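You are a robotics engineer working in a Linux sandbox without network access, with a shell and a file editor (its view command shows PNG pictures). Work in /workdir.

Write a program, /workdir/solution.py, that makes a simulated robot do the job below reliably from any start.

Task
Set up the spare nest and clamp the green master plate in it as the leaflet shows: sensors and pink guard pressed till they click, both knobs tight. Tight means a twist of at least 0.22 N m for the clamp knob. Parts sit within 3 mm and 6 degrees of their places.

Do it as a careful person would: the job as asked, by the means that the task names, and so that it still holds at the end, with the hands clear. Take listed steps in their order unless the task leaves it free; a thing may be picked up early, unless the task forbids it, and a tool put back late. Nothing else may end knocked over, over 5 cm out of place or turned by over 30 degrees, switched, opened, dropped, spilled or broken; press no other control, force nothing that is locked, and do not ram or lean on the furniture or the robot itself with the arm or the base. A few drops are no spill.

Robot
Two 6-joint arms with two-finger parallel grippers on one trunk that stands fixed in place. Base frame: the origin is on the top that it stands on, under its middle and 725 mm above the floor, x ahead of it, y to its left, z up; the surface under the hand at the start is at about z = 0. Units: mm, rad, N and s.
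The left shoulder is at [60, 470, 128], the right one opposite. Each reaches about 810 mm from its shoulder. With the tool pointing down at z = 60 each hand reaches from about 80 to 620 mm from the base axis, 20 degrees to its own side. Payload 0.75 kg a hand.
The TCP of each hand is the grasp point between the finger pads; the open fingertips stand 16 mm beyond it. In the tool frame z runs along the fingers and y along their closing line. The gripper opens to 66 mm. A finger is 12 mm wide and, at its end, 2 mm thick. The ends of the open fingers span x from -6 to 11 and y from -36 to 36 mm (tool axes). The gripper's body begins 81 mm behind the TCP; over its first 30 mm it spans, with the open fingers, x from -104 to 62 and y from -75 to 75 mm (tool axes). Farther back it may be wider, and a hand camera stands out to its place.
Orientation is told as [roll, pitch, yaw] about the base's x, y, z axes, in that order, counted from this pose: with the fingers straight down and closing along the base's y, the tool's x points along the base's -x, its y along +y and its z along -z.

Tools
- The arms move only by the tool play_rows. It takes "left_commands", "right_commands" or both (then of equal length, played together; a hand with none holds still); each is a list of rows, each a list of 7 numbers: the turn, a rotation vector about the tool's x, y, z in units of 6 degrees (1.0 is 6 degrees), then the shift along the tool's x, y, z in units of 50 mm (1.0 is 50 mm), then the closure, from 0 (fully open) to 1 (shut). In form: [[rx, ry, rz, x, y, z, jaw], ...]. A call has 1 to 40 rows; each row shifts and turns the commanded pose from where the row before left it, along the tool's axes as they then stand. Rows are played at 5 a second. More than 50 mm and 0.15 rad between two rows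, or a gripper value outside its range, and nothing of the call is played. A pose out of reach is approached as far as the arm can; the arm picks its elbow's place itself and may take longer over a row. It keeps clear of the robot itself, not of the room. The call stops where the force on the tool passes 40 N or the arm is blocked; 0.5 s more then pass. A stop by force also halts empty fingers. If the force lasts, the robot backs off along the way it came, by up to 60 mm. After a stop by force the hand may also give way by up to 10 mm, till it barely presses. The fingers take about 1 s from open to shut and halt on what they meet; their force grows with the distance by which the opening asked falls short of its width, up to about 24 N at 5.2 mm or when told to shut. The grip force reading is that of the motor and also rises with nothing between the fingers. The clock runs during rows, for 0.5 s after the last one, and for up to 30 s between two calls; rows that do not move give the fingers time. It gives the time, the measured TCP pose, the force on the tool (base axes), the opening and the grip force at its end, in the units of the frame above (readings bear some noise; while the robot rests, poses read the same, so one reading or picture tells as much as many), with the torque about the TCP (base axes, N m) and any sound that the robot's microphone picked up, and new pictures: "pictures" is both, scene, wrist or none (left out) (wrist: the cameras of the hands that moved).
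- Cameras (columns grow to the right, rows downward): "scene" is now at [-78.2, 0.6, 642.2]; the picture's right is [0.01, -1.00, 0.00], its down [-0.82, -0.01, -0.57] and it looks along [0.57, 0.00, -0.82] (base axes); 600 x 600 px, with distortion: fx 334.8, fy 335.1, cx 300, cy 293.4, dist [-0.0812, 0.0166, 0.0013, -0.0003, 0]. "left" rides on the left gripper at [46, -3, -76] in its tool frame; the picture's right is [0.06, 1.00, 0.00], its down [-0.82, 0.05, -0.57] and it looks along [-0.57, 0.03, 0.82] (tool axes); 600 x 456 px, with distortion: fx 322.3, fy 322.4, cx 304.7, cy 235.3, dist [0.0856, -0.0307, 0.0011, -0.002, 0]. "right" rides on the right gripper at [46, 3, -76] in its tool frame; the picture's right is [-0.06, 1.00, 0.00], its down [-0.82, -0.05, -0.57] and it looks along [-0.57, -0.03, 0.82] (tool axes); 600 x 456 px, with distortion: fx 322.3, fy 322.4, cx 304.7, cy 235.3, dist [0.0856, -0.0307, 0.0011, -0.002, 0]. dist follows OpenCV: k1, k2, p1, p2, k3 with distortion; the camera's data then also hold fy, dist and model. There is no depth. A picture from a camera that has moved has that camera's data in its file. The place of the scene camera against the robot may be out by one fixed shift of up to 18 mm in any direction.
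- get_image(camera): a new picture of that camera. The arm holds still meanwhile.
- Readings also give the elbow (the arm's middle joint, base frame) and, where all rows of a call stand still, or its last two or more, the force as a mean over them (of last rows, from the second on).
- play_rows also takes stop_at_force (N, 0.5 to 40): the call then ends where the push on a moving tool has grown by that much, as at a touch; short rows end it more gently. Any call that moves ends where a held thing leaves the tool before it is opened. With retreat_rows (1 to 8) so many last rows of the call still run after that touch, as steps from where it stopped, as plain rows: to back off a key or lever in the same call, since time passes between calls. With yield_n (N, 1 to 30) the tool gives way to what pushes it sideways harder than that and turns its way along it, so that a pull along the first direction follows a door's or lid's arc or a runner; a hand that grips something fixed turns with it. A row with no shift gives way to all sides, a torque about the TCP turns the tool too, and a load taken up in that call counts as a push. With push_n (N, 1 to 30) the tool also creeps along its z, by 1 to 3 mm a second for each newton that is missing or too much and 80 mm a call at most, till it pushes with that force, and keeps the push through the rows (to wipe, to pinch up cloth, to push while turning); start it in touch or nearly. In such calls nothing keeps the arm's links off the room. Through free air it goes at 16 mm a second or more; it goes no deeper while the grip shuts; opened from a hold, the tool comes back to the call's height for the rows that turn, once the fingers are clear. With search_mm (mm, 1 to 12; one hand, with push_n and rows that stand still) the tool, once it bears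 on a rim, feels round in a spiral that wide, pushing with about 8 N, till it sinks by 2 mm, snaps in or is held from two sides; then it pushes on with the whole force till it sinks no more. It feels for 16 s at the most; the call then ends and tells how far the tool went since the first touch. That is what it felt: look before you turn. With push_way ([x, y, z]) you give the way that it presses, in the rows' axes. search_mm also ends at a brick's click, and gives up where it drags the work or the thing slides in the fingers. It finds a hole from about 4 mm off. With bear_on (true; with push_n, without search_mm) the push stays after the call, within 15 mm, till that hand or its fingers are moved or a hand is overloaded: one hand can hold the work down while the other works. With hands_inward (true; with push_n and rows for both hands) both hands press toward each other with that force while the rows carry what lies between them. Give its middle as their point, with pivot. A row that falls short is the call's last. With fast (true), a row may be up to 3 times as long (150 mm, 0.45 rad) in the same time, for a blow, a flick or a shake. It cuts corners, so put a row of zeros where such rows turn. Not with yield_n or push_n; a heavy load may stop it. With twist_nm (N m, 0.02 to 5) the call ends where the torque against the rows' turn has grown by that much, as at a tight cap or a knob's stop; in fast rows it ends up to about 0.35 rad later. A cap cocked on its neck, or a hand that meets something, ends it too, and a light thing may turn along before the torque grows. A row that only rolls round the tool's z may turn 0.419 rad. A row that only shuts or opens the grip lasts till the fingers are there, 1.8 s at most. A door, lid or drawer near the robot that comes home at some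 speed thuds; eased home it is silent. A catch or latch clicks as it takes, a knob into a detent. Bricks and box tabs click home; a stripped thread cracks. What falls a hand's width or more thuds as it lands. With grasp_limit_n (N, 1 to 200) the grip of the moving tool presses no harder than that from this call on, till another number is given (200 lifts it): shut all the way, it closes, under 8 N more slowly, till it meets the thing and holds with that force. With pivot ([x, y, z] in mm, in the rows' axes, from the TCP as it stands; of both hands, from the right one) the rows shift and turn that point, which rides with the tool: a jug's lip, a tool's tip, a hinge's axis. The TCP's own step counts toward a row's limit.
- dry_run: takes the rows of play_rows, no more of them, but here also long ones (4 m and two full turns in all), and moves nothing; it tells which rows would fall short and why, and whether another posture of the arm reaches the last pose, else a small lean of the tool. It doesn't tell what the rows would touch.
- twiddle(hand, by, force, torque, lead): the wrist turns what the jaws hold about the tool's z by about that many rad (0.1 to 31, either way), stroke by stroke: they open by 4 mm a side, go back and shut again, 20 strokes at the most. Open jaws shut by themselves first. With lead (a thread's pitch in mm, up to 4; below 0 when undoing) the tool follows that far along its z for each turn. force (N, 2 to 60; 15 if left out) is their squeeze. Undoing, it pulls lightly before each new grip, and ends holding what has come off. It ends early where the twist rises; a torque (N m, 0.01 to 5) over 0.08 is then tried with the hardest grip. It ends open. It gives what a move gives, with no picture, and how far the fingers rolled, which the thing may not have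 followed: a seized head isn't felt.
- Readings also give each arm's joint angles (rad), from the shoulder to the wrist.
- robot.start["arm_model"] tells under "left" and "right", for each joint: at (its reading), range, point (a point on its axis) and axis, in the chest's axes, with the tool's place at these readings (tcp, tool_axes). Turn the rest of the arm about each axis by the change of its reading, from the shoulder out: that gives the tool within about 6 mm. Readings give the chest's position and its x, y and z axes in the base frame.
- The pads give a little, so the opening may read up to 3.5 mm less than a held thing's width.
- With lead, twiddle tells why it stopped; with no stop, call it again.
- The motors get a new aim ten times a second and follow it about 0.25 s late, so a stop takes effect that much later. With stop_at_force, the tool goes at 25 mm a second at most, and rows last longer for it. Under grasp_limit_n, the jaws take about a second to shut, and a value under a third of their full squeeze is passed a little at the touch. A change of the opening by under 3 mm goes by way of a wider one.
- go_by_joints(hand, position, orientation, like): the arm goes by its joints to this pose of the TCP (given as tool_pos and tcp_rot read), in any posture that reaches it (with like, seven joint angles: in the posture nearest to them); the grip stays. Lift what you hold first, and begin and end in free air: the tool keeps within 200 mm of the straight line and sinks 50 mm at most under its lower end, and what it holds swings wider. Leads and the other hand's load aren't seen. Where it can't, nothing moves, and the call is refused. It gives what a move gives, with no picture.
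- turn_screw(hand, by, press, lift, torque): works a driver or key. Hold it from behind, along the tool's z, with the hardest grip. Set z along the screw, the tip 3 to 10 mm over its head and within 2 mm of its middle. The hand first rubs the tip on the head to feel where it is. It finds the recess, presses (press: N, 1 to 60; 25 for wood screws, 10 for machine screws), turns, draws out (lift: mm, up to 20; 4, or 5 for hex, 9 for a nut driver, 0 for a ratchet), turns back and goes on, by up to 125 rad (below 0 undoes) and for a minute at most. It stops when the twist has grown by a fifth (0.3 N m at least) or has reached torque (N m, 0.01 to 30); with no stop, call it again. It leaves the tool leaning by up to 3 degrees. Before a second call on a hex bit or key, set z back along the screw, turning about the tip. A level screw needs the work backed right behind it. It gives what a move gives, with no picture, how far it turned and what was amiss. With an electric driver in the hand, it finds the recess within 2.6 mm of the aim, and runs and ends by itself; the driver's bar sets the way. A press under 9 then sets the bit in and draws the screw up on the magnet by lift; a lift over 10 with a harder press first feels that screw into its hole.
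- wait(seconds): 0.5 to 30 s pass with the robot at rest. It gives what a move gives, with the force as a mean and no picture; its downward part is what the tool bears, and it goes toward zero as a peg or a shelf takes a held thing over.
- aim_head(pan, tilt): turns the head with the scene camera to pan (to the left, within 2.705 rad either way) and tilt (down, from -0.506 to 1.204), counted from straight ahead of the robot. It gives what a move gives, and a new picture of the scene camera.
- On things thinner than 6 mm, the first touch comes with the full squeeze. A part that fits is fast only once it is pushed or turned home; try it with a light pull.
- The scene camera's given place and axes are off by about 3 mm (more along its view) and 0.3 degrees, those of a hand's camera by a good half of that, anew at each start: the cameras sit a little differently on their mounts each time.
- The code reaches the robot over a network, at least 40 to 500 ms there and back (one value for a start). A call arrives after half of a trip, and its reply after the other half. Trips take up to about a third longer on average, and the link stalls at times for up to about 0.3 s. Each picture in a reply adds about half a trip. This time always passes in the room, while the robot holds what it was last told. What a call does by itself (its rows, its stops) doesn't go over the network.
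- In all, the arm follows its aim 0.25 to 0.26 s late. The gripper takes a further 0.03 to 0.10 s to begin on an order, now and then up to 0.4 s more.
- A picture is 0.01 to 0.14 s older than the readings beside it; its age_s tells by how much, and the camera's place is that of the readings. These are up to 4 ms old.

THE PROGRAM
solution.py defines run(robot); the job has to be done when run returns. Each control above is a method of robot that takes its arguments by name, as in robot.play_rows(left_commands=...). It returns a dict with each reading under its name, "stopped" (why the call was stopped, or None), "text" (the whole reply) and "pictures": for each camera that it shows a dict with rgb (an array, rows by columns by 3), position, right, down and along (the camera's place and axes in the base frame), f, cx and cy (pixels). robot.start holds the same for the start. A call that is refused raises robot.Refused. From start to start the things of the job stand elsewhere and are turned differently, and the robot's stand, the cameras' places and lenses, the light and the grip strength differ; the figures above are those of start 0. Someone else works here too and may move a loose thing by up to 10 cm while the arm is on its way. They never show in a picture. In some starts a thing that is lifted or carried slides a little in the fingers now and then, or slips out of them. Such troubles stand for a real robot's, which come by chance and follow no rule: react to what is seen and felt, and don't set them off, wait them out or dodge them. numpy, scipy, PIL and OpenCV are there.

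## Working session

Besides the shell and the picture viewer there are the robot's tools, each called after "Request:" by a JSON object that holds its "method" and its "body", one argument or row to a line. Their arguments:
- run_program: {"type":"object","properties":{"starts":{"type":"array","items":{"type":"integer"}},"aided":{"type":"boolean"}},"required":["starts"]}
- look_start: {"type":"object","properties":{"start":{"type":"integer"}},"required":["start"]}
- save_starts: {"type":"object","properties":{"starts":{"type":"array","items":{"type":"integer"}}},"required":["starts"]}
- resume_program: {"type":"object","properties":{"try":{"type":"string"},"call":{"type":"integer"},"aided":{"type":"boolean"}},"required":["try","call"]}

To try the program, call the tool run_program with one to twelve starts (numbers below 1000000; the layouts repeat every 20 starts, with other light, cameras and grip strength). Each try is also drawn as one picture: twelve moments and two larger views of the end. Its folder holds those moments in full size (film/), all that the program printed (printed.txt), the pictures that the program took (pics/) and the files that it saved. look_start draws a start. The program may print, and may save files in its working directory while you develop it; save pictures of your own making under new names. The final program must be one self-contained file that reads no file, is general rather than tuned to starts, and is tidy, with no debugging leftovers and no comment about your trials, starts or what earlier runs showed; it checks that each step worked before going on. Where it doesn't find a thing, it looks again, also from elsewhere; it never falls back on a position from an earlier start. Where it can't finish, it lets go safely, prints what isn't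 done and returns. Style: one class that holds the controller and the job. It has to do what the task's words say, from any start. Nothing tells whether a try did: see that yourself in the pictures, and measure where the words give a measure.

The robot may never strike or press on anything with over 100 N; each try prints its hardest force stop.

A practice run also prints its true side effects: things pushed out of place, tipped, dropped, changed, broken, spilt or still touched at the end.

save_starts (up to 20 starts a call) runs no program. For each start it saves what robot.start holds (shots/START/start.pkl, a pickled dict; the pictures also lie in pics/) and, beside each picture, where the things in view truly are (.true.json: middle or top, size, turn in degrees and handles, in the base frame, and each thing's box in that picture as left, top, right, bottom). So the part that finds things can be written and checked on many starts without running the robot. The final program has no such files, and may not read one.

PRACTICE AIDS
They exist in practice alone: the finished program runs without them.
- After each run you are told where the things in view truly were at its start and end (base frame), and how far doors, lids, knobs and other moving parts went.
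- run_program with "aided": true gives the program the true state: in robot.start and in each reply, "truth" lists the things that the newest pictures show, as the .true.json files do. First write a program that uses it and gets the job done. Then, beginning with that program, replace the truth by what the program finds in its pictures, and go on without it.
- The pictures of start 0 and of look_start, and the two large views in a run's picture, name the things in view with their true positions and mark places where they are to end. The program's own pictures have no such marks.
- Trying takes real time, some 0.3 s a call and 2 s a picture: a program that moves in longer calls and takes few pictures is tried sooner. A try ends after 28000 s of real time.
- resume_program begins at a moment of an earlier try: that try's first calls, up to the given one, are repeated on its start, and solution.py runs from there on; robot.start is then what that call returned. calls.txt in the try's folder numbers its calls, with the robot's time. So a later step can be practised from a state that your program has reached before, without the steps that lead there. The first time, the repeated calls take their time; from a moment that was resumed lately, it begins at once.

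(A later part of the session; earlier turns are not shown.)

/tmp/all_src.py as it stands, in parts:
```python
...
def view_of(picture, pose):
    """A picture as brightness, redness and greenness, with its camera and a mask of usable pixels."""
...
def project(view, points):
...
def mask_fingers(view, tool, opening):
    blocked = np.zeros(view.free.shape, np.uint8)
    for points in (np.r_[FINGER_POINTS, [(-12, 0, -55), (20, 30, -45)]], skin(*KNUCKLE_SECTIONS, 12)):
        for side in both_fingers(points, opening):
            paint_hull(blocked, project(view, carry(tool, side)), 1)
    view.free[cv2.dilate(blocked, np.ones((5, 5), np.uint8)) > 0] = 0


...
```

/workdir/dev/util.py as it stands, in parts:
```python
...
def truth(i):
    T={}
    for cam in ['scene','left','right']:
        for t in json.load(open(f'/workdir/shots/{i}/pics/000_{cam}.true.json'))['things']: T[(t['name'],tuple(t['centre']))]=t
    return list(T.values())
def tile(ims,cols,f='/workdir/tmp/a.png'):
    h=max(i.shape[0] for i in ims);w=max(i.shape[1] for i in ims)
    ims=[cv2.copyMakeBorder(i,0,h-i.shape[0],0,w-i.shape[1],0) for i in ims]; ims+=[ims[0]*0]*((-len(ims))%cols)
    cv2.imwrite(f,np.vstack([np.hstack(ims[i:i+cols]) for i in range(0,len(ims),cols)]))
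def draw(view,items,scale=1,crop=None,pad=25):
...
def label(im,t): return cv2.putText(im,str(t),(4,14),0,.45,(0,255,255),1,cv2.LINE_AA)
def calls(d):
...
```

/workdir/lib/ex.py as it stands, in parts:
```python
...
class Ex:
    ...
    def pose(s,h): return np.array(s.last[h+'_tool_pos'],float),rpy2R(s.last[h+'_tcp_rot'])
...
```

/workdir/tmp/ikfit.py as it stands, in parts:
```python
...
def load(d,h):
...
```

```bash
cd /workdir && for f in dev/*.py; do echo "### $f"; cat $f; done; echo; cat exp/e10.py; cat tmp/prof.py
```

```text
### dev/aid.py
import os
NAMES = {'nest pin': 'pin', 'guide post': 'post', 'long rest block': 'long block', 'medium rest block': 'medium block', 'short rest block': 'short block',
         'clamp pillar': 'pillar', 'clamp finger': 'finger', 'brass collar': 'collar', 'orange sensor': 'sensor', 'clamp knob': 'knob'}
def dbg_draw(view, shape, pose, name, text=''):
    P = project(view, carry(pose, outline(view, shape, pose)[:, 0]))
    im = np.ascontiguousarray(view.rgb[..., ::-1]).astype('u1')
    if len(P) == 0: P = np.array([[300., 228.]])
    c = (P.min(0)+P.max(0))/2; r = max(np.ptp(P, axis=0).max()/2+22, 40); k = 170/r; o = c-r
    im = cv2.warpAffine(im, np.array([[k, 0, -o[0]*k], [0, k, -o[1]*k]]), (340, 340), flags=cv2.INTER_LINEAR)
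    for u in P: cv2.circle(im, tuple(np.round((u-o)*k*8).astype(int)), 5, (0, 255, 0), -1, cv2.LINE_AA, 3)
    im = np.ascontiguousarray(im[::-1, ::-1]); cv2.putText(im, name+' '+text, (4, 14), 0, .45, (0, 255, 255), 1, cv2.LINE_AA)
    cv2.imwrite(f'dbg_{name}.jpg', im)
class Exp(NestJob):
    def log(self, *a):
        print(self.robot.n, *a, file=open('notes.txt', 'a'))
    def look(self, hand):
        v = NestJob.look(self, hand); a = self.arms[hand]
        import pickle
        pickle.dump((self.robot.n, hand, v.pose, self.tool(hand), a.opening, self.nest.pose, [(p.kind, p.pose) for p in self.parts], a.held and (a.held.kind, a.grip)), open('looks.pkl', 'ab'))
        return v
    def note(self, what, *a):
        if what in ('measure', 'held', 'nest'):
            view, part, fit = a
            self.log(what, part.kind, 'share %.2f n %d' % (fit.share, fit.count), 'step', fit.step[:3], np.degrees(fit.step[3:]), 'sd', np.sqrt(np.diag(fit.covariance))[:3])
            dbg_draw(view, part.shape, fit.pose, '%03d_%s' % (self.robot.n, what), '%.2f' % fit.share)
        elif what == 'pre': self.log(what, a[1][:3], np.degrees(a[1][3:]))
        elif what == 'fingers': self.log(what, a[0], a[1].share, a[1].step[:3])
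    def begin(j, hands=HANDS):
        j.furniture = [SimpleNamespace(kind='bench', shape=box(2000, 2000, 100), pose=np.eye(4))]
        for h in HANDS: j.park(h)
        j.find_nest()
        for h in hands: j.calibrate(h)
        off = j.nest.pose[:3, 3]-[400, 50, 0]
        T = {(t['name'], tuple(t['centre'])): t for t in j.robot.start['truth']}
        for t in T.values():
            if t['name'] in NAMES:
                k = NAMES[t['name']]
                j.parts.append(SimpleNamespace(kind=k, shape=SHAPES[k], pose=shift(t['centre'][0]+off[0], t['centre'][1]+off[1], t['foot_top_z'][0])@turn(z=np.radians(t['yaw']))))
        for k, p in (('sensor', (392, -332)), ('knob', (141, 57)), ('knob', (131, -6)), ('guard', (139, -350))):
            if not any(np.hypot(*(q.pose[:2, 3]-off[:2]-p)) < 20 for q in j.parts): j.parts.append(SimpleNamespace(kind=k, shape=SHAPES[k], pose=shift(*(off+[*p, 0]))))
        j.furniture += [SimpleNamespace(kind='wall', shape=box(100, 2000, 900), pose=shift(800, 0, 0)),
                        SimpleNamespace(kind='leaflet', shape=joined(*[box(200-12*i, 430, 18*i+18, x=100+6*i) for i in range(15)]), pose=shift(567, 45, 0)),
                        SimpleNamespace(kind='pole', shape=turned([(60, 0), (60, 40), (40, 40), (40, 600)]), pose=shift(*off)),
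                        SimpleNamespace(kind='plate', shape=joined(box(245, 225, 55), box(100, 40, 55, x=-160, y=92)), pose=shift(413, 370, 0)),
                        SimpleNamespace(kind='rack', shape=box(125, 238, 15), pose=shift(510, -285, 0))]
        j.furniture += [SimpleNamespace(kind='base', shape=turned([(135, 0), (135, 30), (80, 30), (80, 150)]), pose=shift(60, y, 0)) for y in (-470, 470)]
    def say(j, tag, hand, goal, reply=None):
        a = j.arms[hand]; d = -j.miss(hand, goal@inverse(a.grip), j.foot(hand))
        txt = '' if reply is None else ' | '.join(l for l in reply['text'].split('\n') if not l.startswith(('left', 'right', 'chest', 'head', 'time')))
        j.log(tag, d[:3], np.degrees(d[3:]), 'q3 %.2f lead2 %.0f' % (a.q[2], 1e3*(a.aim-a.q)[1]), txt); return d
    def fetch(j, kind, seat, spare=(), skip=()):
        while True:
            plan = min((j.plan(p, seat, spare) for p in j.parts if p.kind == kind and not any(p is s for s in skip)), key=lambda p: p.cost)
            j.log('plan', kind, plan.hand, '%.2f' % plan.cost, 'lean %.0f' % np.degrees(np.arccos(abs(plan.grasp.tool[2, 2]))), 'w', plan.grasp.width, plan.start[:3, 3], plan.goal[:3, 3], plan.is_last)
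            j.park(OTHER[plan.hand]); j.take(plan)
            if plan.is_seat: return plan
            j.set_down(plan.hand, plan.goal)
    def trials(j, plan, offsets, depth=10):
        h = plan.hand; a = j.arms[h]; mouth = KINDS[plan.part.kind].mouth
        j.travel(h, shift(z=mouth+36)@plan.goal@inverse(a.grip))
        for n, off in enumerate(offsets):
            goal = j.sight_seat(h, plan.goal); at = lambda z: shift(*off, z)@goal@inverse(a.grip)
            j.approach(h, at(mouth), j.foot(h), 5); j.say(f'above {off}', h, goal)
            if n % 2: j.say('  seen', h, j.sight_seat(h, plan.goal))
            r = j.sink(h, at(mouth-depth), j.foot(h)); d = j.say('  sunk', h, goal, r)
            if d[2] > mouth-depth+5 or n == 0: j.say('  seen', h, j.sight_seat(h, plan.goal))
            if n < len(offsets)-1: j.glide(h, at(mouth+32))
        if d[2] > mouth-depth+5: j.say('search', h, goal, j.press(h, 8, 2, search_mm=5))
        return goal
    def orbit(j, hand, point, views):
        for back, height, lean, roll, aside in views:
            sh = j.arms[hand].shoulder; toward = unit((point-sh)*[1, 1, 0])
            j.arms[hand].jaw = 0.
            j.travel(hand, reaching(sh, point-back*toward+height*UP+aside*np.cross(UP, toward), lean, roll)); j.look(hand)
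### dev/dry.py
exec(open('/workdir/dev/util.py').read()); exec(open('/workdir/dev/aid.py').read()); exec(open(sys.argv[1]).read())
r=Fake(int(sys.argv[2]) if len(sys.argv)>2 else 0)
os.makedirs('/tmp/dry',exist_ok=True); os.chdir('/tmp/dry'); os.system('rm -f *')
Exp.sight_nest=lambda s,h,d: s.arms[h].sightings.append(0)
def _fit(views,shape,expected,*a,**k): return SimpleNamespace(pose=expected,share=1.,count=100,step=np.zeros(6),covariance=np.eye(6))
_fn=Exp.find_nest
def fn(s):
    global fit_shape
    _fn(s); fit_shape=_fit
Exp.find_nest=fn
t0=time.time(); run(r); print('calls',r.n,'rows',r.rows,'cpu',time.time()-t0); os.system('grep -v share notes.txt | cut -c1-150')
### dev/pics.py
exec(open('/workdir/dev/util.py').read())
os.system("rm -f /workdir/tmp/a.png")
L=calls(glob.glob('/workdir/runs/'+sys.argv[1]+'*')[0]); k=float(sys.argv[3])
tile([cv2.resize(pic(L,int(n)),None,fx=k,fy=k,interpolation=cv2.INTER_AREA) for n in sys.argv[4:]],int(sys.argv[2]))
### dev/rec.py


import pickle as _pickle, time as _time, traceback as _tb
np.set_printoptions(precision=2, suppress=True, linewidth=220)
class _Rec:
    def __init__(s, robot):
        s._r = robot; s.start = robot.start; s.Refused = robot.Refused; s.n = 0; s.last = robot.start
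        s._f = open('calls.pkl', 'wb'); s._put('start', {}, robot.start)
    def _put(s, name, k, o):
        if isinstance(o, dict):
            o = dict(o); o['pictures'] = {c: {**p, 'rgb': cv2.imencode('.png', np.asarray(p['rgb']))[1] if name == 'start' else None} for c, p in (o.get('pictures') or {}).items()}
        _pickle.dump((name, k, o), s._f); s._f.flush()
    def __getattr__(s, name):
        def call(**k):
            s.n += 1
            try: o = getattr(s._r, name)(**k)
            except s.Refused as e:
                s._put(name, k, str(e)); raise
            s._put(name, k, o); s.last = {**s.last, **o}; return o
        return call
_run = run
def run(robot):
    _run(robot if 'replay' in vars(type(robot)) else _Rec(robot))
### dev/tl.py
import sys,cv2,glob,numpy as np
# tl.py cols scale files...
cols=int(sys.argv[1]); k=float(sys.argv[2]); ims=[]
for f in sys.argv[3:]:
    im=cv2.imread(f)
    if '/pics/' in f or f.startswith('pics/'):
        if 'scene' not in f: im=np.ascontiguousarray(im[::-1,::-1])
        cv2.putText(im,f.split('/')[-1],(4,14),0,.5,(0,255,255),1,cv2.LINE_AA)
    ims.append(cv2.resize(im,None,fx=k,fy=k,interpolation=cv2.INTER_AREA if k<1 else cv2.INTER_CUBIC))
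h=max(i.shape[0] for i in ims);w=max(i.shape[1] for i in ims)
ims=[cv2.copyMakeBorder(i,0,h-i.shape[0],0,w-i.shape[1],0) for i in ims]; ims+=[ims[0]*0]*((-len(ims))%cols)
cv2.imwrite('/workdir/tmp/a.png',np.vstack([np.hstack(ims[i:i+cols]) for i in range(0,len(ims),cols)]))
### dev/util.py
import sys,glob,pickle,json,os,time
open('/tmp/all_src.py','w').write(''.join(open(f).read() for f in sorted(glob.glob('/workdir/src/[a-z]_*.py')))); exec(compile(open('/tmp/all_src.py').read(),'/tmp/all_src.py','exec'))
sys.path.insert(0,'/workdir/lib')
np.set_printoptions(precision=2,suppress=True,linewidth=220)
def start(i): return pickle.load(open(f'/workdir/shots/{i}/start.pkl','rb'))
def truth(i):
    T={}
    for cam in ['scene','left','right']:
        for t in json.load(open(f'/workdir/shots/{i}/pics/000_{cam}.true.json'))['things']: T[(t['name'],tuple(t['centre']))]=t
    return list(T.values())
def tile(ims,cols,f='/workdir/tmp/a.png'):
    h=max(i.shape[0] for i in ims);w=max(i.shape[1] for i in ims)
    ims=[cv2.copyMakeBorder(i,0,h-i.shape[0],0,w-i.shape[1],0) for i in ims]; ims+=[ims[0]*0]*((-len(ims))%cols)
    cv2.imwrite(f,np.vstack([np.hstack(ims[i:i+cols]) for i in range(0,len(ims),cols)]))
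def draw(view,items,scale=1,crop=None,pad=25):
    im=np.ascontiguousarray(view.rgb[...,::-1]).astype('u1'); o=np.zeros(2)
    if crop is not None:
        c=project(view,crop[0]); r=crop[1]; o=np.round(c-r)
        im=cv2.warpAffine(im,np.array([[scale,0,-o[0]*scale],[0,scale,-o[1]*scale]],float),(int(2*r*scale),)*2,flags=cv2.INTER_CUBIC)
    elif scale!=1: im=cv2.warpAffine(im,np.array([[scale,0,0],[0,scale,0]],float),(int(im.shape[1]*scale),int(im.shape[0]*scale)),flags=cv2.INTER_LINEAR)
    for k,(shape,pose) in enumerate(items):
        e=outline(view,shape,pose)
        for u in project(view,carry(pose,e[:,0])): cv2.circle(im,tuple(np.round((u-o)*scale*8).astype(int)),6,[(0,255,0),(0,255,255),(255,0,255)][k%3],-1,cv2.LINE_AA,3)
    return np.ascontiguousarray(im[::-1,::-1]) if view.rgb.shape[0]<600 else im
def label(im,t): return cv2.putText(im,str(t),(4,14),0,.45,(0,255,255),1,cv2.LINE_AA)
def calls(d):
    f=open(d+'/calls.pkl','rb'); L=[]
    while True:
        try: L.append(pickle.load(f))
        except Exception: break
    files={c:[x for x in sorted(glob.glob(f'{d}/pics/*_{c}.png'),key=lambda x:int(x.split('/')[-1].split('_')[0])) if '/000_' not in x] for c in ('left','right','scene')}
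    for n,a,o in L[1:]:
        if isinstance(o,dict):
            for c,p in o['pictures'].items(): p['file']=files[c].pop(0) if files[c] else None
    return L
def pic(L,n):
    while not L[n][2]["pictures"]: n-=1
    (c,p),=L[n][2]['pictures'].items(); im=cv2.imread(p['file'])
    return label(np.ascontiguousarray(im if c=='scene' else im[::-1,::-1]),n)
class Done(BaseException): pass
class Replay:
    replay=1
    class Refused(Exception): pass
    def __init__(s,d,upto=10**9,strict=True):
        s.d=d; s.L=calls(d); s.n=0; s.start=s.L[0][2]; s.upto=upto; s.last=s.start; s.strict=strict
        for p in s.start['pictures'].values(): p['rgb']=cv2.imdecode(p['rgb'],1)
    def __getattr__(s,name):
        def call(**k):
            s.n+=1
            if s.n>=len(s.L) or s.n>s.upto: raise Done()
            n,a,o=s.L[s.n]
            if n!=name: print('diverged at',s.n,n,name); raise Done()
            if isinstance(o,str): raise s.Refused(o)
            for c,p in o['pictures'].items(): p['rgb']=cv2.imread(p['file'])[...,::-1]
            s.last={**s.last,**o}
            return o
        return call
class Fake:
    """ideal arms, start pictures only: for catching errors before a run"""
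    replay=1
    class Refused(Exception): pass
    def __init__(s,i):
        s.start=start(i); s.n=0; s.T={h:tool_reading(s.start,h) for h in HANDS}; s.o=dict(s.start); s.last=s.start; s.rows=0
        s.start['truth']=truth(i); s.Q={}
    def get_image(s,camera): s.n+=1; return {'pictures':{camera:s.start['pictures'][camera]},'truth':s.start['truth']}
    def play_rows(s,**k):
        s.n+=1
        for h in HANDS:
            for r in k.get(h+'_commands',[]):
                s.rows+=1; s.T[h]=s.T[h]@shift(*np.array(r[3:6])*50)@turn(*np.array(r[:3])*np.radians(6)); s.o[h+'_grip_width']=66*(1-r[6])
            sh=np.array([60,470 if h=='left' else -470,128.]); c=joints_for(sh,s.T[h]); b,f=dead_band(c); s.Q[h]=q=np.clip(s.Q.get(h,c),c-f,c-b); T=arm_frames(sh,q)[2]
            s.o[h+'_tool_pos']=T[:3,3].tolist(); s.o[h+'_tcp_rot']=Rotation.from_matrix((T@TOOL_DOWN)[:3,:3]).as_euler('xyz').tolist()
        return dict(s.o)

OFFS = [(0, 0), (0, 0), (1, 0), (-1, 0), (0, 1), (0, -1), (0, 0)]
def run(robot):
    which = int(os.environ.get('WHICH') or os.getcwd().split('start')[-1])//20
    j = Exp(robot); j.begin(('right',) if which in (0, 3, 4) else HANDS); N = j.nest.pose
    def tried(kind, seat, offs=OFFS, depth=10, skip=(), rest=False):
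        try:
            plan = j.fetch(kind, seat, skip=skip); goal = j.trials(plan, offs, depth); h = plan.hand
            if rest:
                j.glide(h, shift(z=6)@goal@inverse(j.arms[h].grip), pace=8); j.say('down', h, goal)
                j.sink(h, shift(z=-3)@goal@inverse(j.arms[h].grip), j.foot(h)); j.say('home', h, goal)
            if kind == 'sensor': j.say('click', h, goal, j.press(h, 12, 8))
            j.release(h); plan.part.pose = plan.goal; j.measure(j.look(h), plan.part, 3); return plan.part
        except RuntimeError as e:
            j.log('FAILED', e)
            for h, a in j.arms.items():
                if a.held: j.parts = [p for p in j.parts if p is not a.held]; a.held = None; j.set_opening(h, 66)
    if which == 0:
        tried('sensor', N@shift(*SOCKETS[1], 5), OFFS[:1])
        tried('pin', N@shift(*PIN_HOLES[1], 5))
        j.orbit('right', carry(N, [-85, -65, 15]), [(60, 70, .6, 0, 0), (40, 90, .2, 0, 0), (20, 90, .1, 1.2, 0), (20, 90, .1, -1.2, 0), (70, 50, .8, 0, 0)])
    if which == 4:
        tried('post', N@shift(*POST_HOLES[1], 5), OFFS+[(2, 0), (0, 2), (0, 0)])
        j.orbit('right', carry(N, [126, -40, 15]), [(90, 100, .6, 0, 0), (70, 110, .4, 0, 40)])
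    if which == 1:
        j.orbit('left', np.array([413, 370, 45.]), [(60, 200, -.3, 0, 0), (10, 160, -.5, 0, 0), (60, 110, -.3, 0, 60), (60, 110, -.3, 0, -60), (130, 110, -.4, 0, 60), (0, 60, 0, 0, 0), (40, 40, .7, 0, 0), (-40, 110, -.2, 0, 0)])
        j.park('left')
        j.orbit('right', np.array([135, 0, 0.]), [(20, 70, 0, 0, 0), (45, 50, .7, 0, 0), (60, 45, .85, 0, 0)])
        j.orbit('right', np.array([139, -350, 0.]), [(0, 70, 0, 0, 0), (0, 45, 0, 1.5, 0)])
    if which == 2:
        for k in ('medium block', 'long block'): tried(k, N@shift(*POCKETS[k][:2], 5)@turn(z=np.pi/2))
    if which == 3:
        S = N@shift(STUD_X, -STUD_Y, 0)@turn(z=-np.pi/2)
        tried('pillar', S@shift(12.5, 0, 15), OFFS[:5], 9, rest=True)
        tried('finger', S@shift(0, 0, 58), OFFS[:5], 9, rest=True)
        tried('collar', S@shift(0, 0, 68), OFFS[:5], 9, rest=True)
    for h in HANDS: j.park(h)
    robot.get_image(camera='scene')
exec(open('/workdir/dev/util.py').read())
G=pickle.load(open('/workdir/tmp/views13.pkl','rb'))
for g in G: g[3].tones=g[3].rgb.astype('f4')@TONE_AXES
def tune(make,p,free,items,rounds=3):
    p=dict(p); poses=[it[2] for it in items]
    def score(p,keep=False):
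        s=make(**p); tot=0
        for i,(v,spread,_) in enumerate(items):
            f=fit_shape([v],s,poses[i],spread,poses[i][:3,3]+poses[i][:3,2]*25,reaches=(5,3,2,1.5) if keep else (2,1.5))
            if keep: poses[i]=f.pose
            e=outline(v,s,f.pose); px,nn,ok=match_edges(v,e,f.pose,2); m=((project(v,carry(f.pose,e[:,0]))-px)*nn).sum(1)
            tot+=np.mean(ok*np.exp(-.5*(m/.5)**2))
        return tot/len(items)
    for r in range(rounds):
        score(p,True)
        for k in free:
            ds=np.array([-2,-1,0,1,2])*(.4,.25,.15)[r]; sc=[score({**p,k:p[k]+d}) for d in ds]; p[k]=round(p[k]+ds[np.argmax(sc)],2)
        print(r,round(max(sc),3),{k:float(v) for k,v in p.items()},flush=True)
    score(p,True); s=make(**p)
    return [draw(v,[(s,q)],scale=150/r,crop=(carry(q,[0,0,s.bounds[1][2]/2]),r)) for (v,_,_),q in zip(items,poses) for r in [9500/np.linalg.norm(v.pose[:3,3]-carry(q,[0,0,30]))]]
def items(kind): return [(g[3],[3,3,3,.01,.01,.01] if g[1]=='measure' else [3,3,3,.03,.03,.03],g[4]) for g in G if g[2]==kind and g[0]!=104]
if __name__=='__main__':
    ims=tune(lambda r,f,zs,rt,zt,r2:turned([(4.5,0),(4.5,10),(13.5,10),(13.5,f),(r,f),(r,zs),(rt,zs),(rt,zt),(r2,58.5)]),dict(r=7.5,f=13,zs=50,rt=4.5,zt=53,r2=2),['r','zs','rt','zt','r2','f'],items('pin'))[:6]
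    ims+=tune(lambda r,zb,c,rb,z0:joined(turned([(5,0),(5,z0),(rb,z0),(rb,zb)]),turned([(r,zb),(r,45-c),(r-c,45)])),dict(r=9,zb=15,c=.8,rb=9,z0=10),['r','zb','c','rb','z0'],items('sensor'))
    ims+=tune(lambda r0,z0,rs,zb,zc,rt:turned([(r0,0),(rs,z0),(rs,zb),(8,zb),(8,zc),(rt,71)]),dict(r0=2,z0=2,rs=3.4,zb=10,zc=55,rt=3.5),['zc','rt','zb','rs','r0','z0'],items('post'))
    tile(ims,5)
```

View /workdir/tmp/leaflet.png

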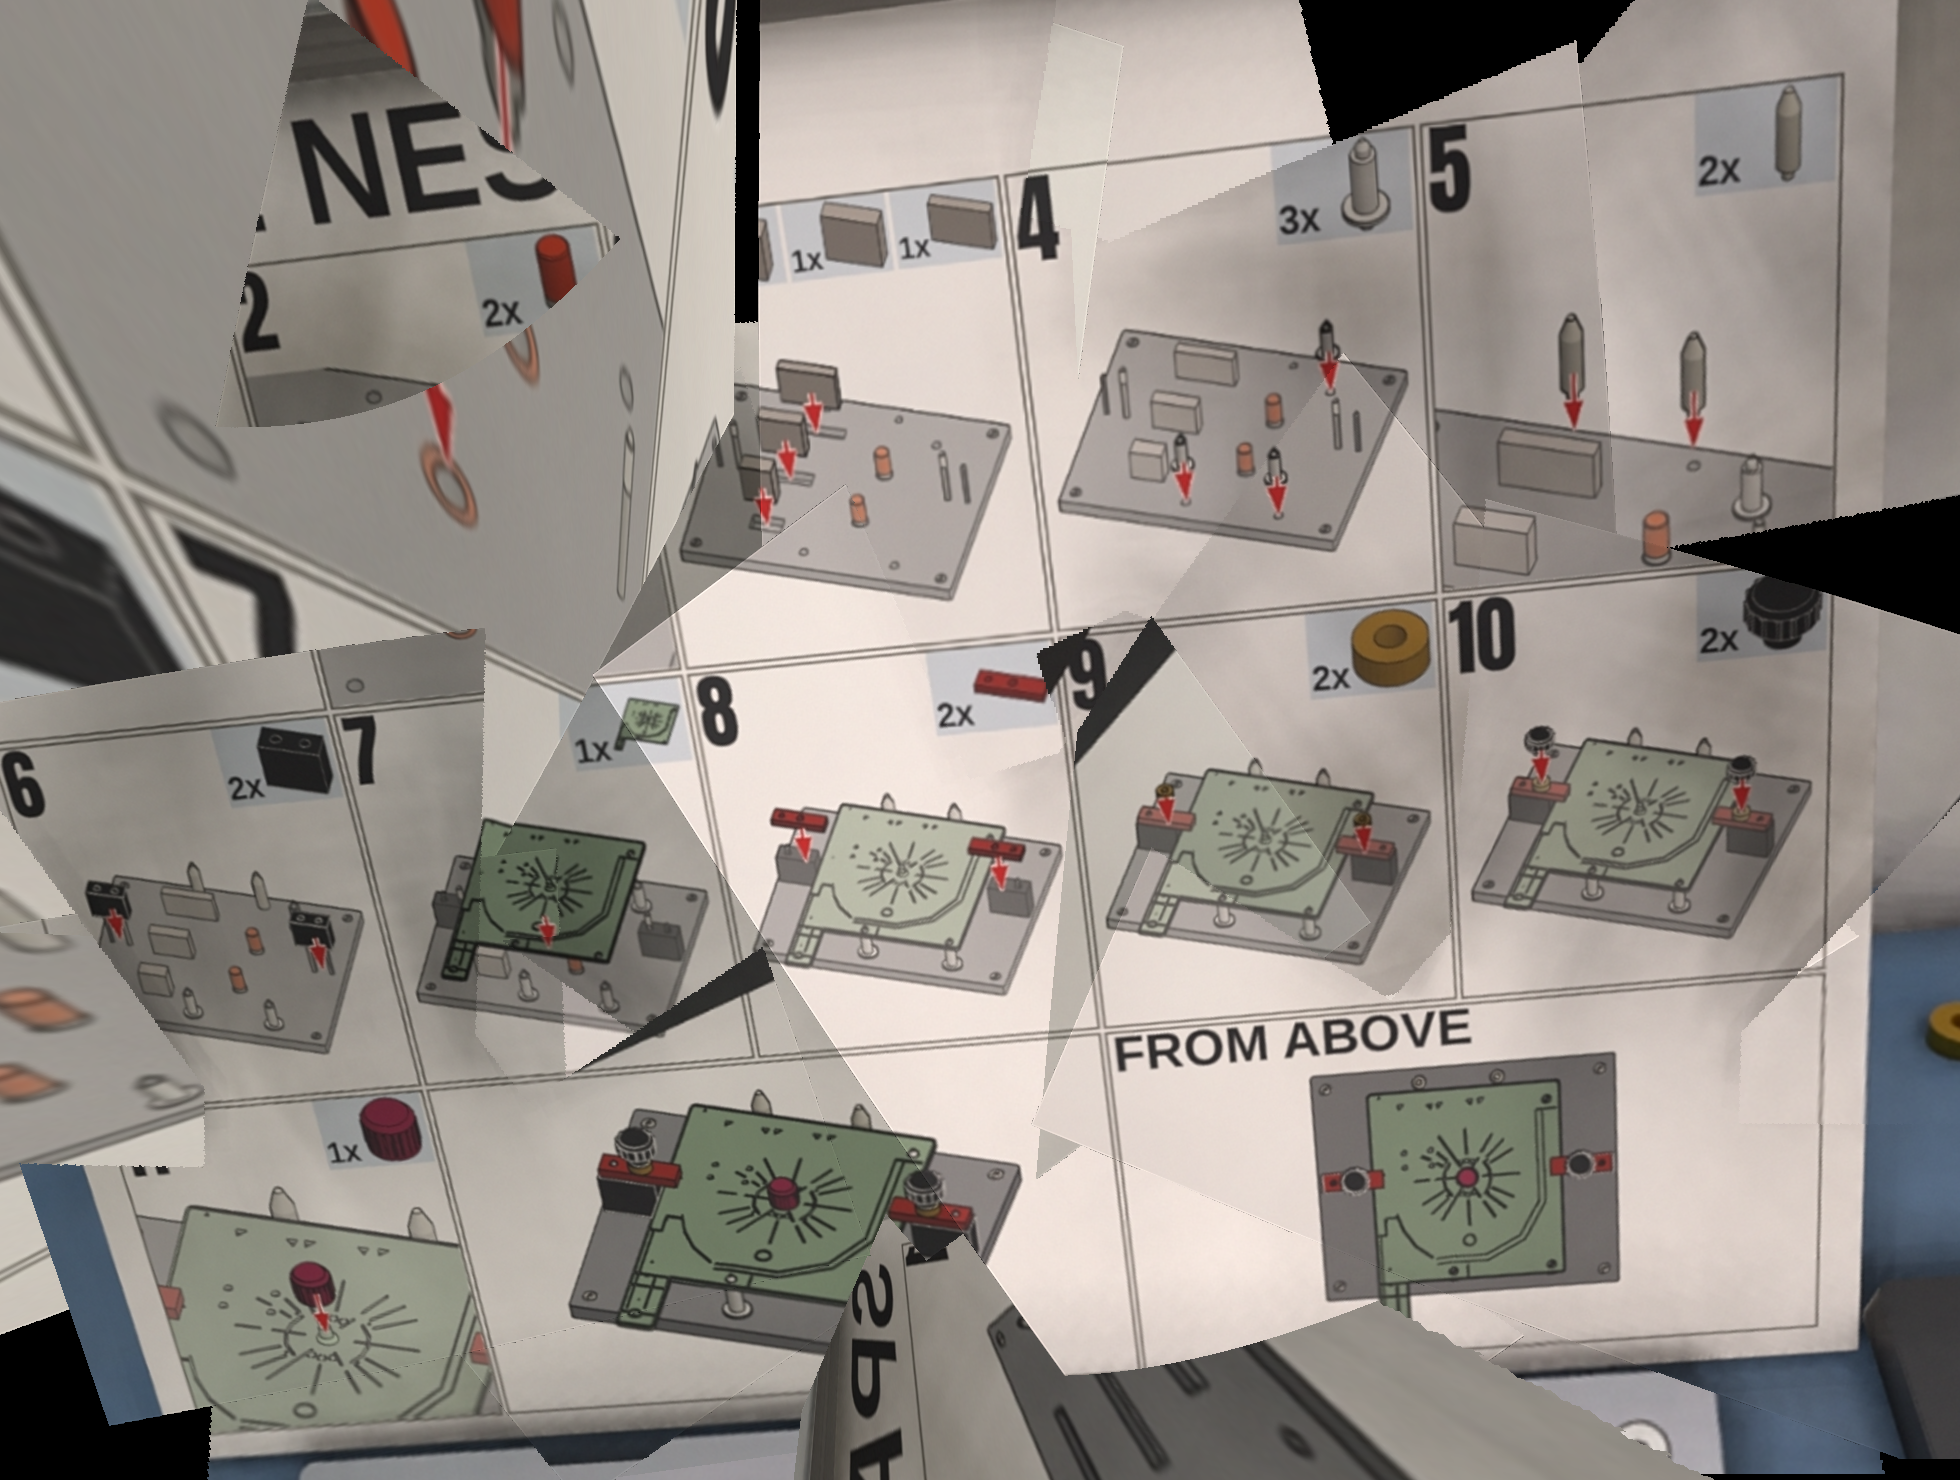

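View /workdir/start0/pics/000_scene.png

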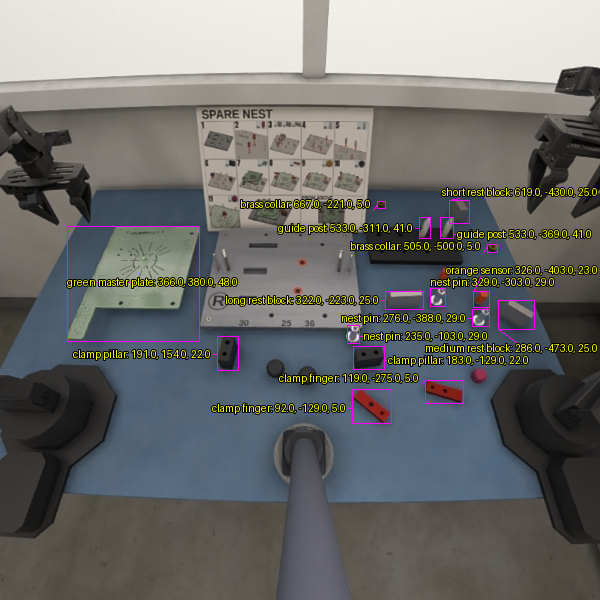

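```bash
cd /workdir && cat > tmp/lk.py <<'EOF'
exec(open('/workdir/dev/util.py').read())
def looks(d):
    L=calls(d); f=open(d+'/looks.pkl','rb'); out=[]
    while True:
        try: n,hand,pose,tool,op,nest,parts,held=pickle.load(f)
        except EOFError: break
        p=dict(L[n][2]['pictures'][hand]); p['rgb']=cv2.imread(p['file'])[...,::-1]
        v=view_of(p,pose); mask_fingers(v,tool,op)
        out.append(SimpleNamespace(n=n,hand=hand,view=v,tool=tool,opening=op,nest=nest,parts=parts,held=held))
    return out
EOF
python - <<'EOF'
exec(open('/workdir/tmp/lk.py').read())
K=looks('/workdir/runs/014_start20')
for k in K: print(k.n,k.hand,k.view.pose[:3,3])
print(K[0].nest)
tile([label(draw(k.view,[]),k.n) for k in K[-13:-5]],3)
EOF
```

```text
5 right [ 284.89 -129.71  292.2 ]
7 right [320.33 -69.36 222.28]
9 right [ 386.02 -151.55  216.43]
11 right [220.87 -41.15 221.29]
13 right [409.55  -3.2  235.39]
15 right [ 286.92 -123.04  216.43]
19 left [269.82 196.82 294.88]
21 left [309.94 148.16 223.96]
23 left [373.69 232.74 228.22]
25 left [215.73 107.33 228.56]
27 left [406.95  85.11 243.56]
29 left [274.29 194.1  219.18]
32 left [334.94 393.27 335.27]
34 left [397.93 371.9  296.8 ]
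36 left [350.79 444.77 243.22]
38 left [317.53 338.02 242.17]
40 left [290.17 459.26 245.36]
42 left [368.65 380.39 183.93]
44 left [292.55 402.36 113.6 ]
46 left [422.31 367.   239.88]
49 right [122.67 -63.82 146.32]
51 right [ 115.21 -126.61   72.87]
53 right [ 107.1  -144.87   55.6 ]
55 right [ 111.89 -387.19  142.46]
57 right [ 103.43 -316.08  143.81]
[[  1.     0.     0.   395.64]
 [ -0.     1.     0.    40.96]
 [  0.     0.     1.     0.  ]
 [  0.     0.     0.     1.  ]]
```

View /workdir/tmp/a.png

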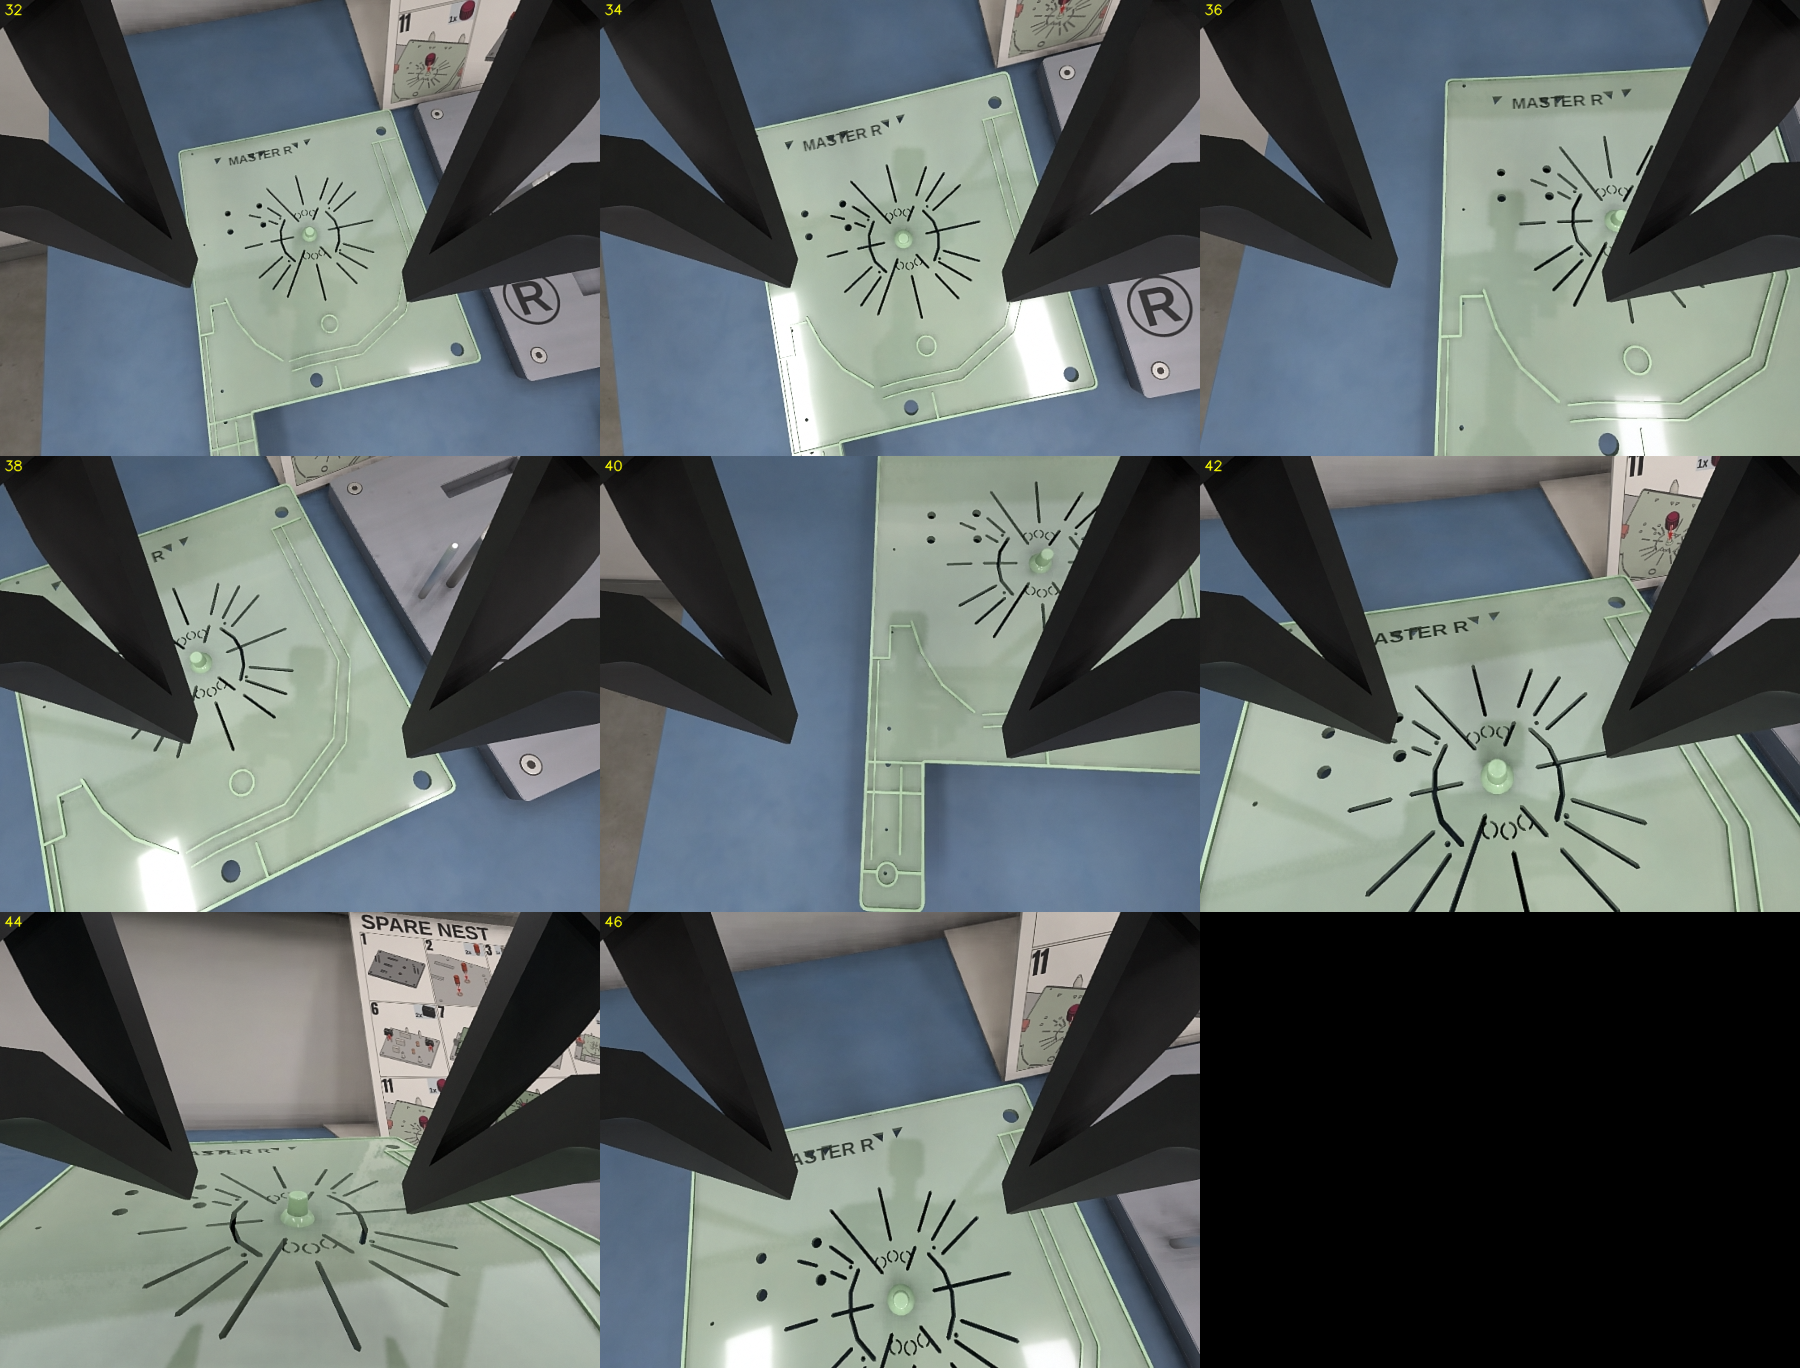

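```bash
cd /workdir && python - <<'EOF'
exec(open('/workdir/tmp/lk.py').read())
K={k.n:k for k in looks('/workdir/runs/014_start20')}
print([t for t in truth(0) if 'plate' in t['name']])
def rect(v,z,c,half,res):
    xs=np.arange(half,-half,-res); ys=np.arange(half,-half,-res)
    P=np.stack(np.broadcast_arrays(c[0]+xs[:,None],c[1]+ys[None,:],z*1.0),-1)
    u=project(v,P).astype('f4'); im=cv2.remap(v.rgb[...,::-1].astype('u1'),u,None,cv2.INTER_CUBIC); return im
# triangulate the dark pattern: find plane height by photo-consistency
best=[]
for z in np.arange(36,50,1.):
    ims=[cv2.cvtColor(rect(K[n].view,z,(410,361),70,.5),6).astype('f4') for n in (32,34,42,44,46)]
    sh=[cv2.phaseCorrelate(ims[1][70:210,70:210],i[70:210,70:210])[0] for i in ims]
    print(z,np.array(sh).ravel()*.5)
tile([rect(K[n].view,42,(400,361),190,.4) for n in (34,40)],2)
EOF
```

```text
[{'name': 'green master plate', 'centre': [366.0, 380.0, 48.0], 'size': [223.0, 323.0, 15.0], 'yaw': -90.0, 'tilt': 0, 'foot_top_z': [40.0, 55.0]}]
36.0 [ 0.8  -0.79  0.    0.   -0.3  -1.93  0.07 -1.03 -0.37  0.7 ]
37.0 [ 0.72 -0.65  0.    0.   -0.36 -1.71 -0.42  0.71 -0.34  0.6 ]
38.0 [ 0.65 -0.45  0.    0.   -0.43 -1.51  0.55 -0.18 -0.33  0.48]
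39.0 [ 0.58 -0.22  0.    0.   -0.45 -1.02 -0.44  0.05 -0.3   0.54]
40.0 [ 0.52 -0.01  0.    0.   -0.49 -0.78 -0.15 -6.08 -0.33  0.44]
41.0 [ 0.45  0.21  0.    0.   -0.59 -0.57 -2.19 -0.55 -0.3   0.32]
42.0 [ 0.4   0.4   0.    0.   -0.69 -0.46 -1.   -2.87 -0.24  0.2 ]
43.0 [ 0.34  0.56  0.    0.   -0.77 -0.22 -1.54 -1.05 -0.2   0.07]
44.0 [ 0.25  0.71  0.    0.   -0.63  0.04 -2.06  0.37 -0.18 -0.05]
45.0 [ 0.15  0.8   0.    0.   -0.7   0.28 -2.58  1.99 -0.14 -0.16]
46.0 [ 0.09  1.33  0.    0.   -0.76  0.5   1.05 -0.06 -0.12 -0.28]
47.0 [-0.01  1.54  0.    0.   -0.85  0.79  0.86 -0.47 -0.12 -0.41]
48.0 [-0.11  1.77  0.    0.   -0.92  0.86 11.16 -6.88 -0.1  -0.48]
49.0 [-0.21  1.97  0.    0.   -0.97  1.05  1.8   0.06 -0.07 -0.59]
```

View /workdir/tmp/a.png

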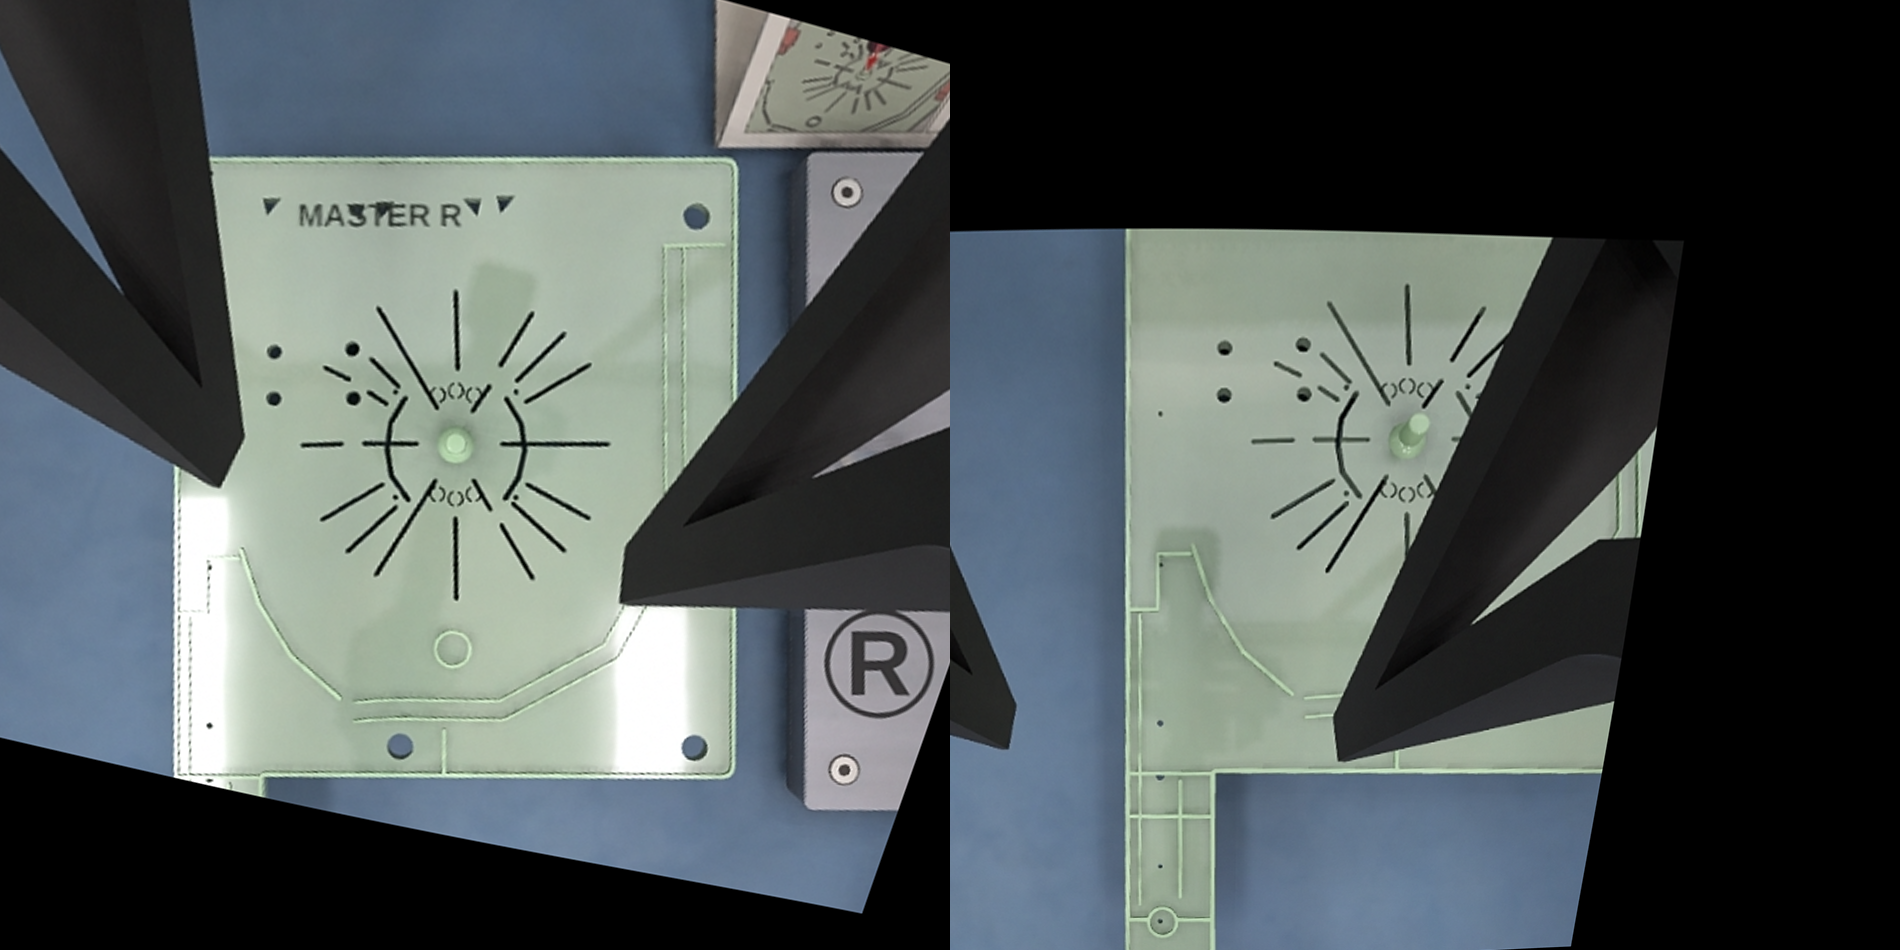

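```bash
cd /workdir && python - <<'EOF'
exec(open('/workdir/tmp/lk.py').read())
K={k.n:k for k in looks('/workdir/runs/014_start20')}
print([(k,p[:3,3]) for k,p in K[49].parts if k in('knob','guard')])
ims=[]
for n in (44,42): ims.append(label(draw(K[n].view,[],scale=6,crop=(np.array([412,368,48.]),32)),n))
for n in (49,51,53):
  for c in ([136.6,48,14.],[126.6,-15,14.]):
    r=3600/np.linalg.norm(K[n].view.pose[:3,3]-c)*2.6
    ims.append(label(draw(K[n].view,[],scale=192/r,crop=(np.array(c),r)),n))
for n in (55,57):
    ims.append(label(draw(K[n].view,[],scale=192/55,crop=(np.array([134.6,-359,10.]),55)),n))
tile(ims,5)
EOF
```

```text
[('knob', array([136.64,  47.96,   0.  ])), ('knob', array([126.64, -15.04,   0.  ])), ('guard', array([ 134.64, -359.04,    0.  ]))]
```

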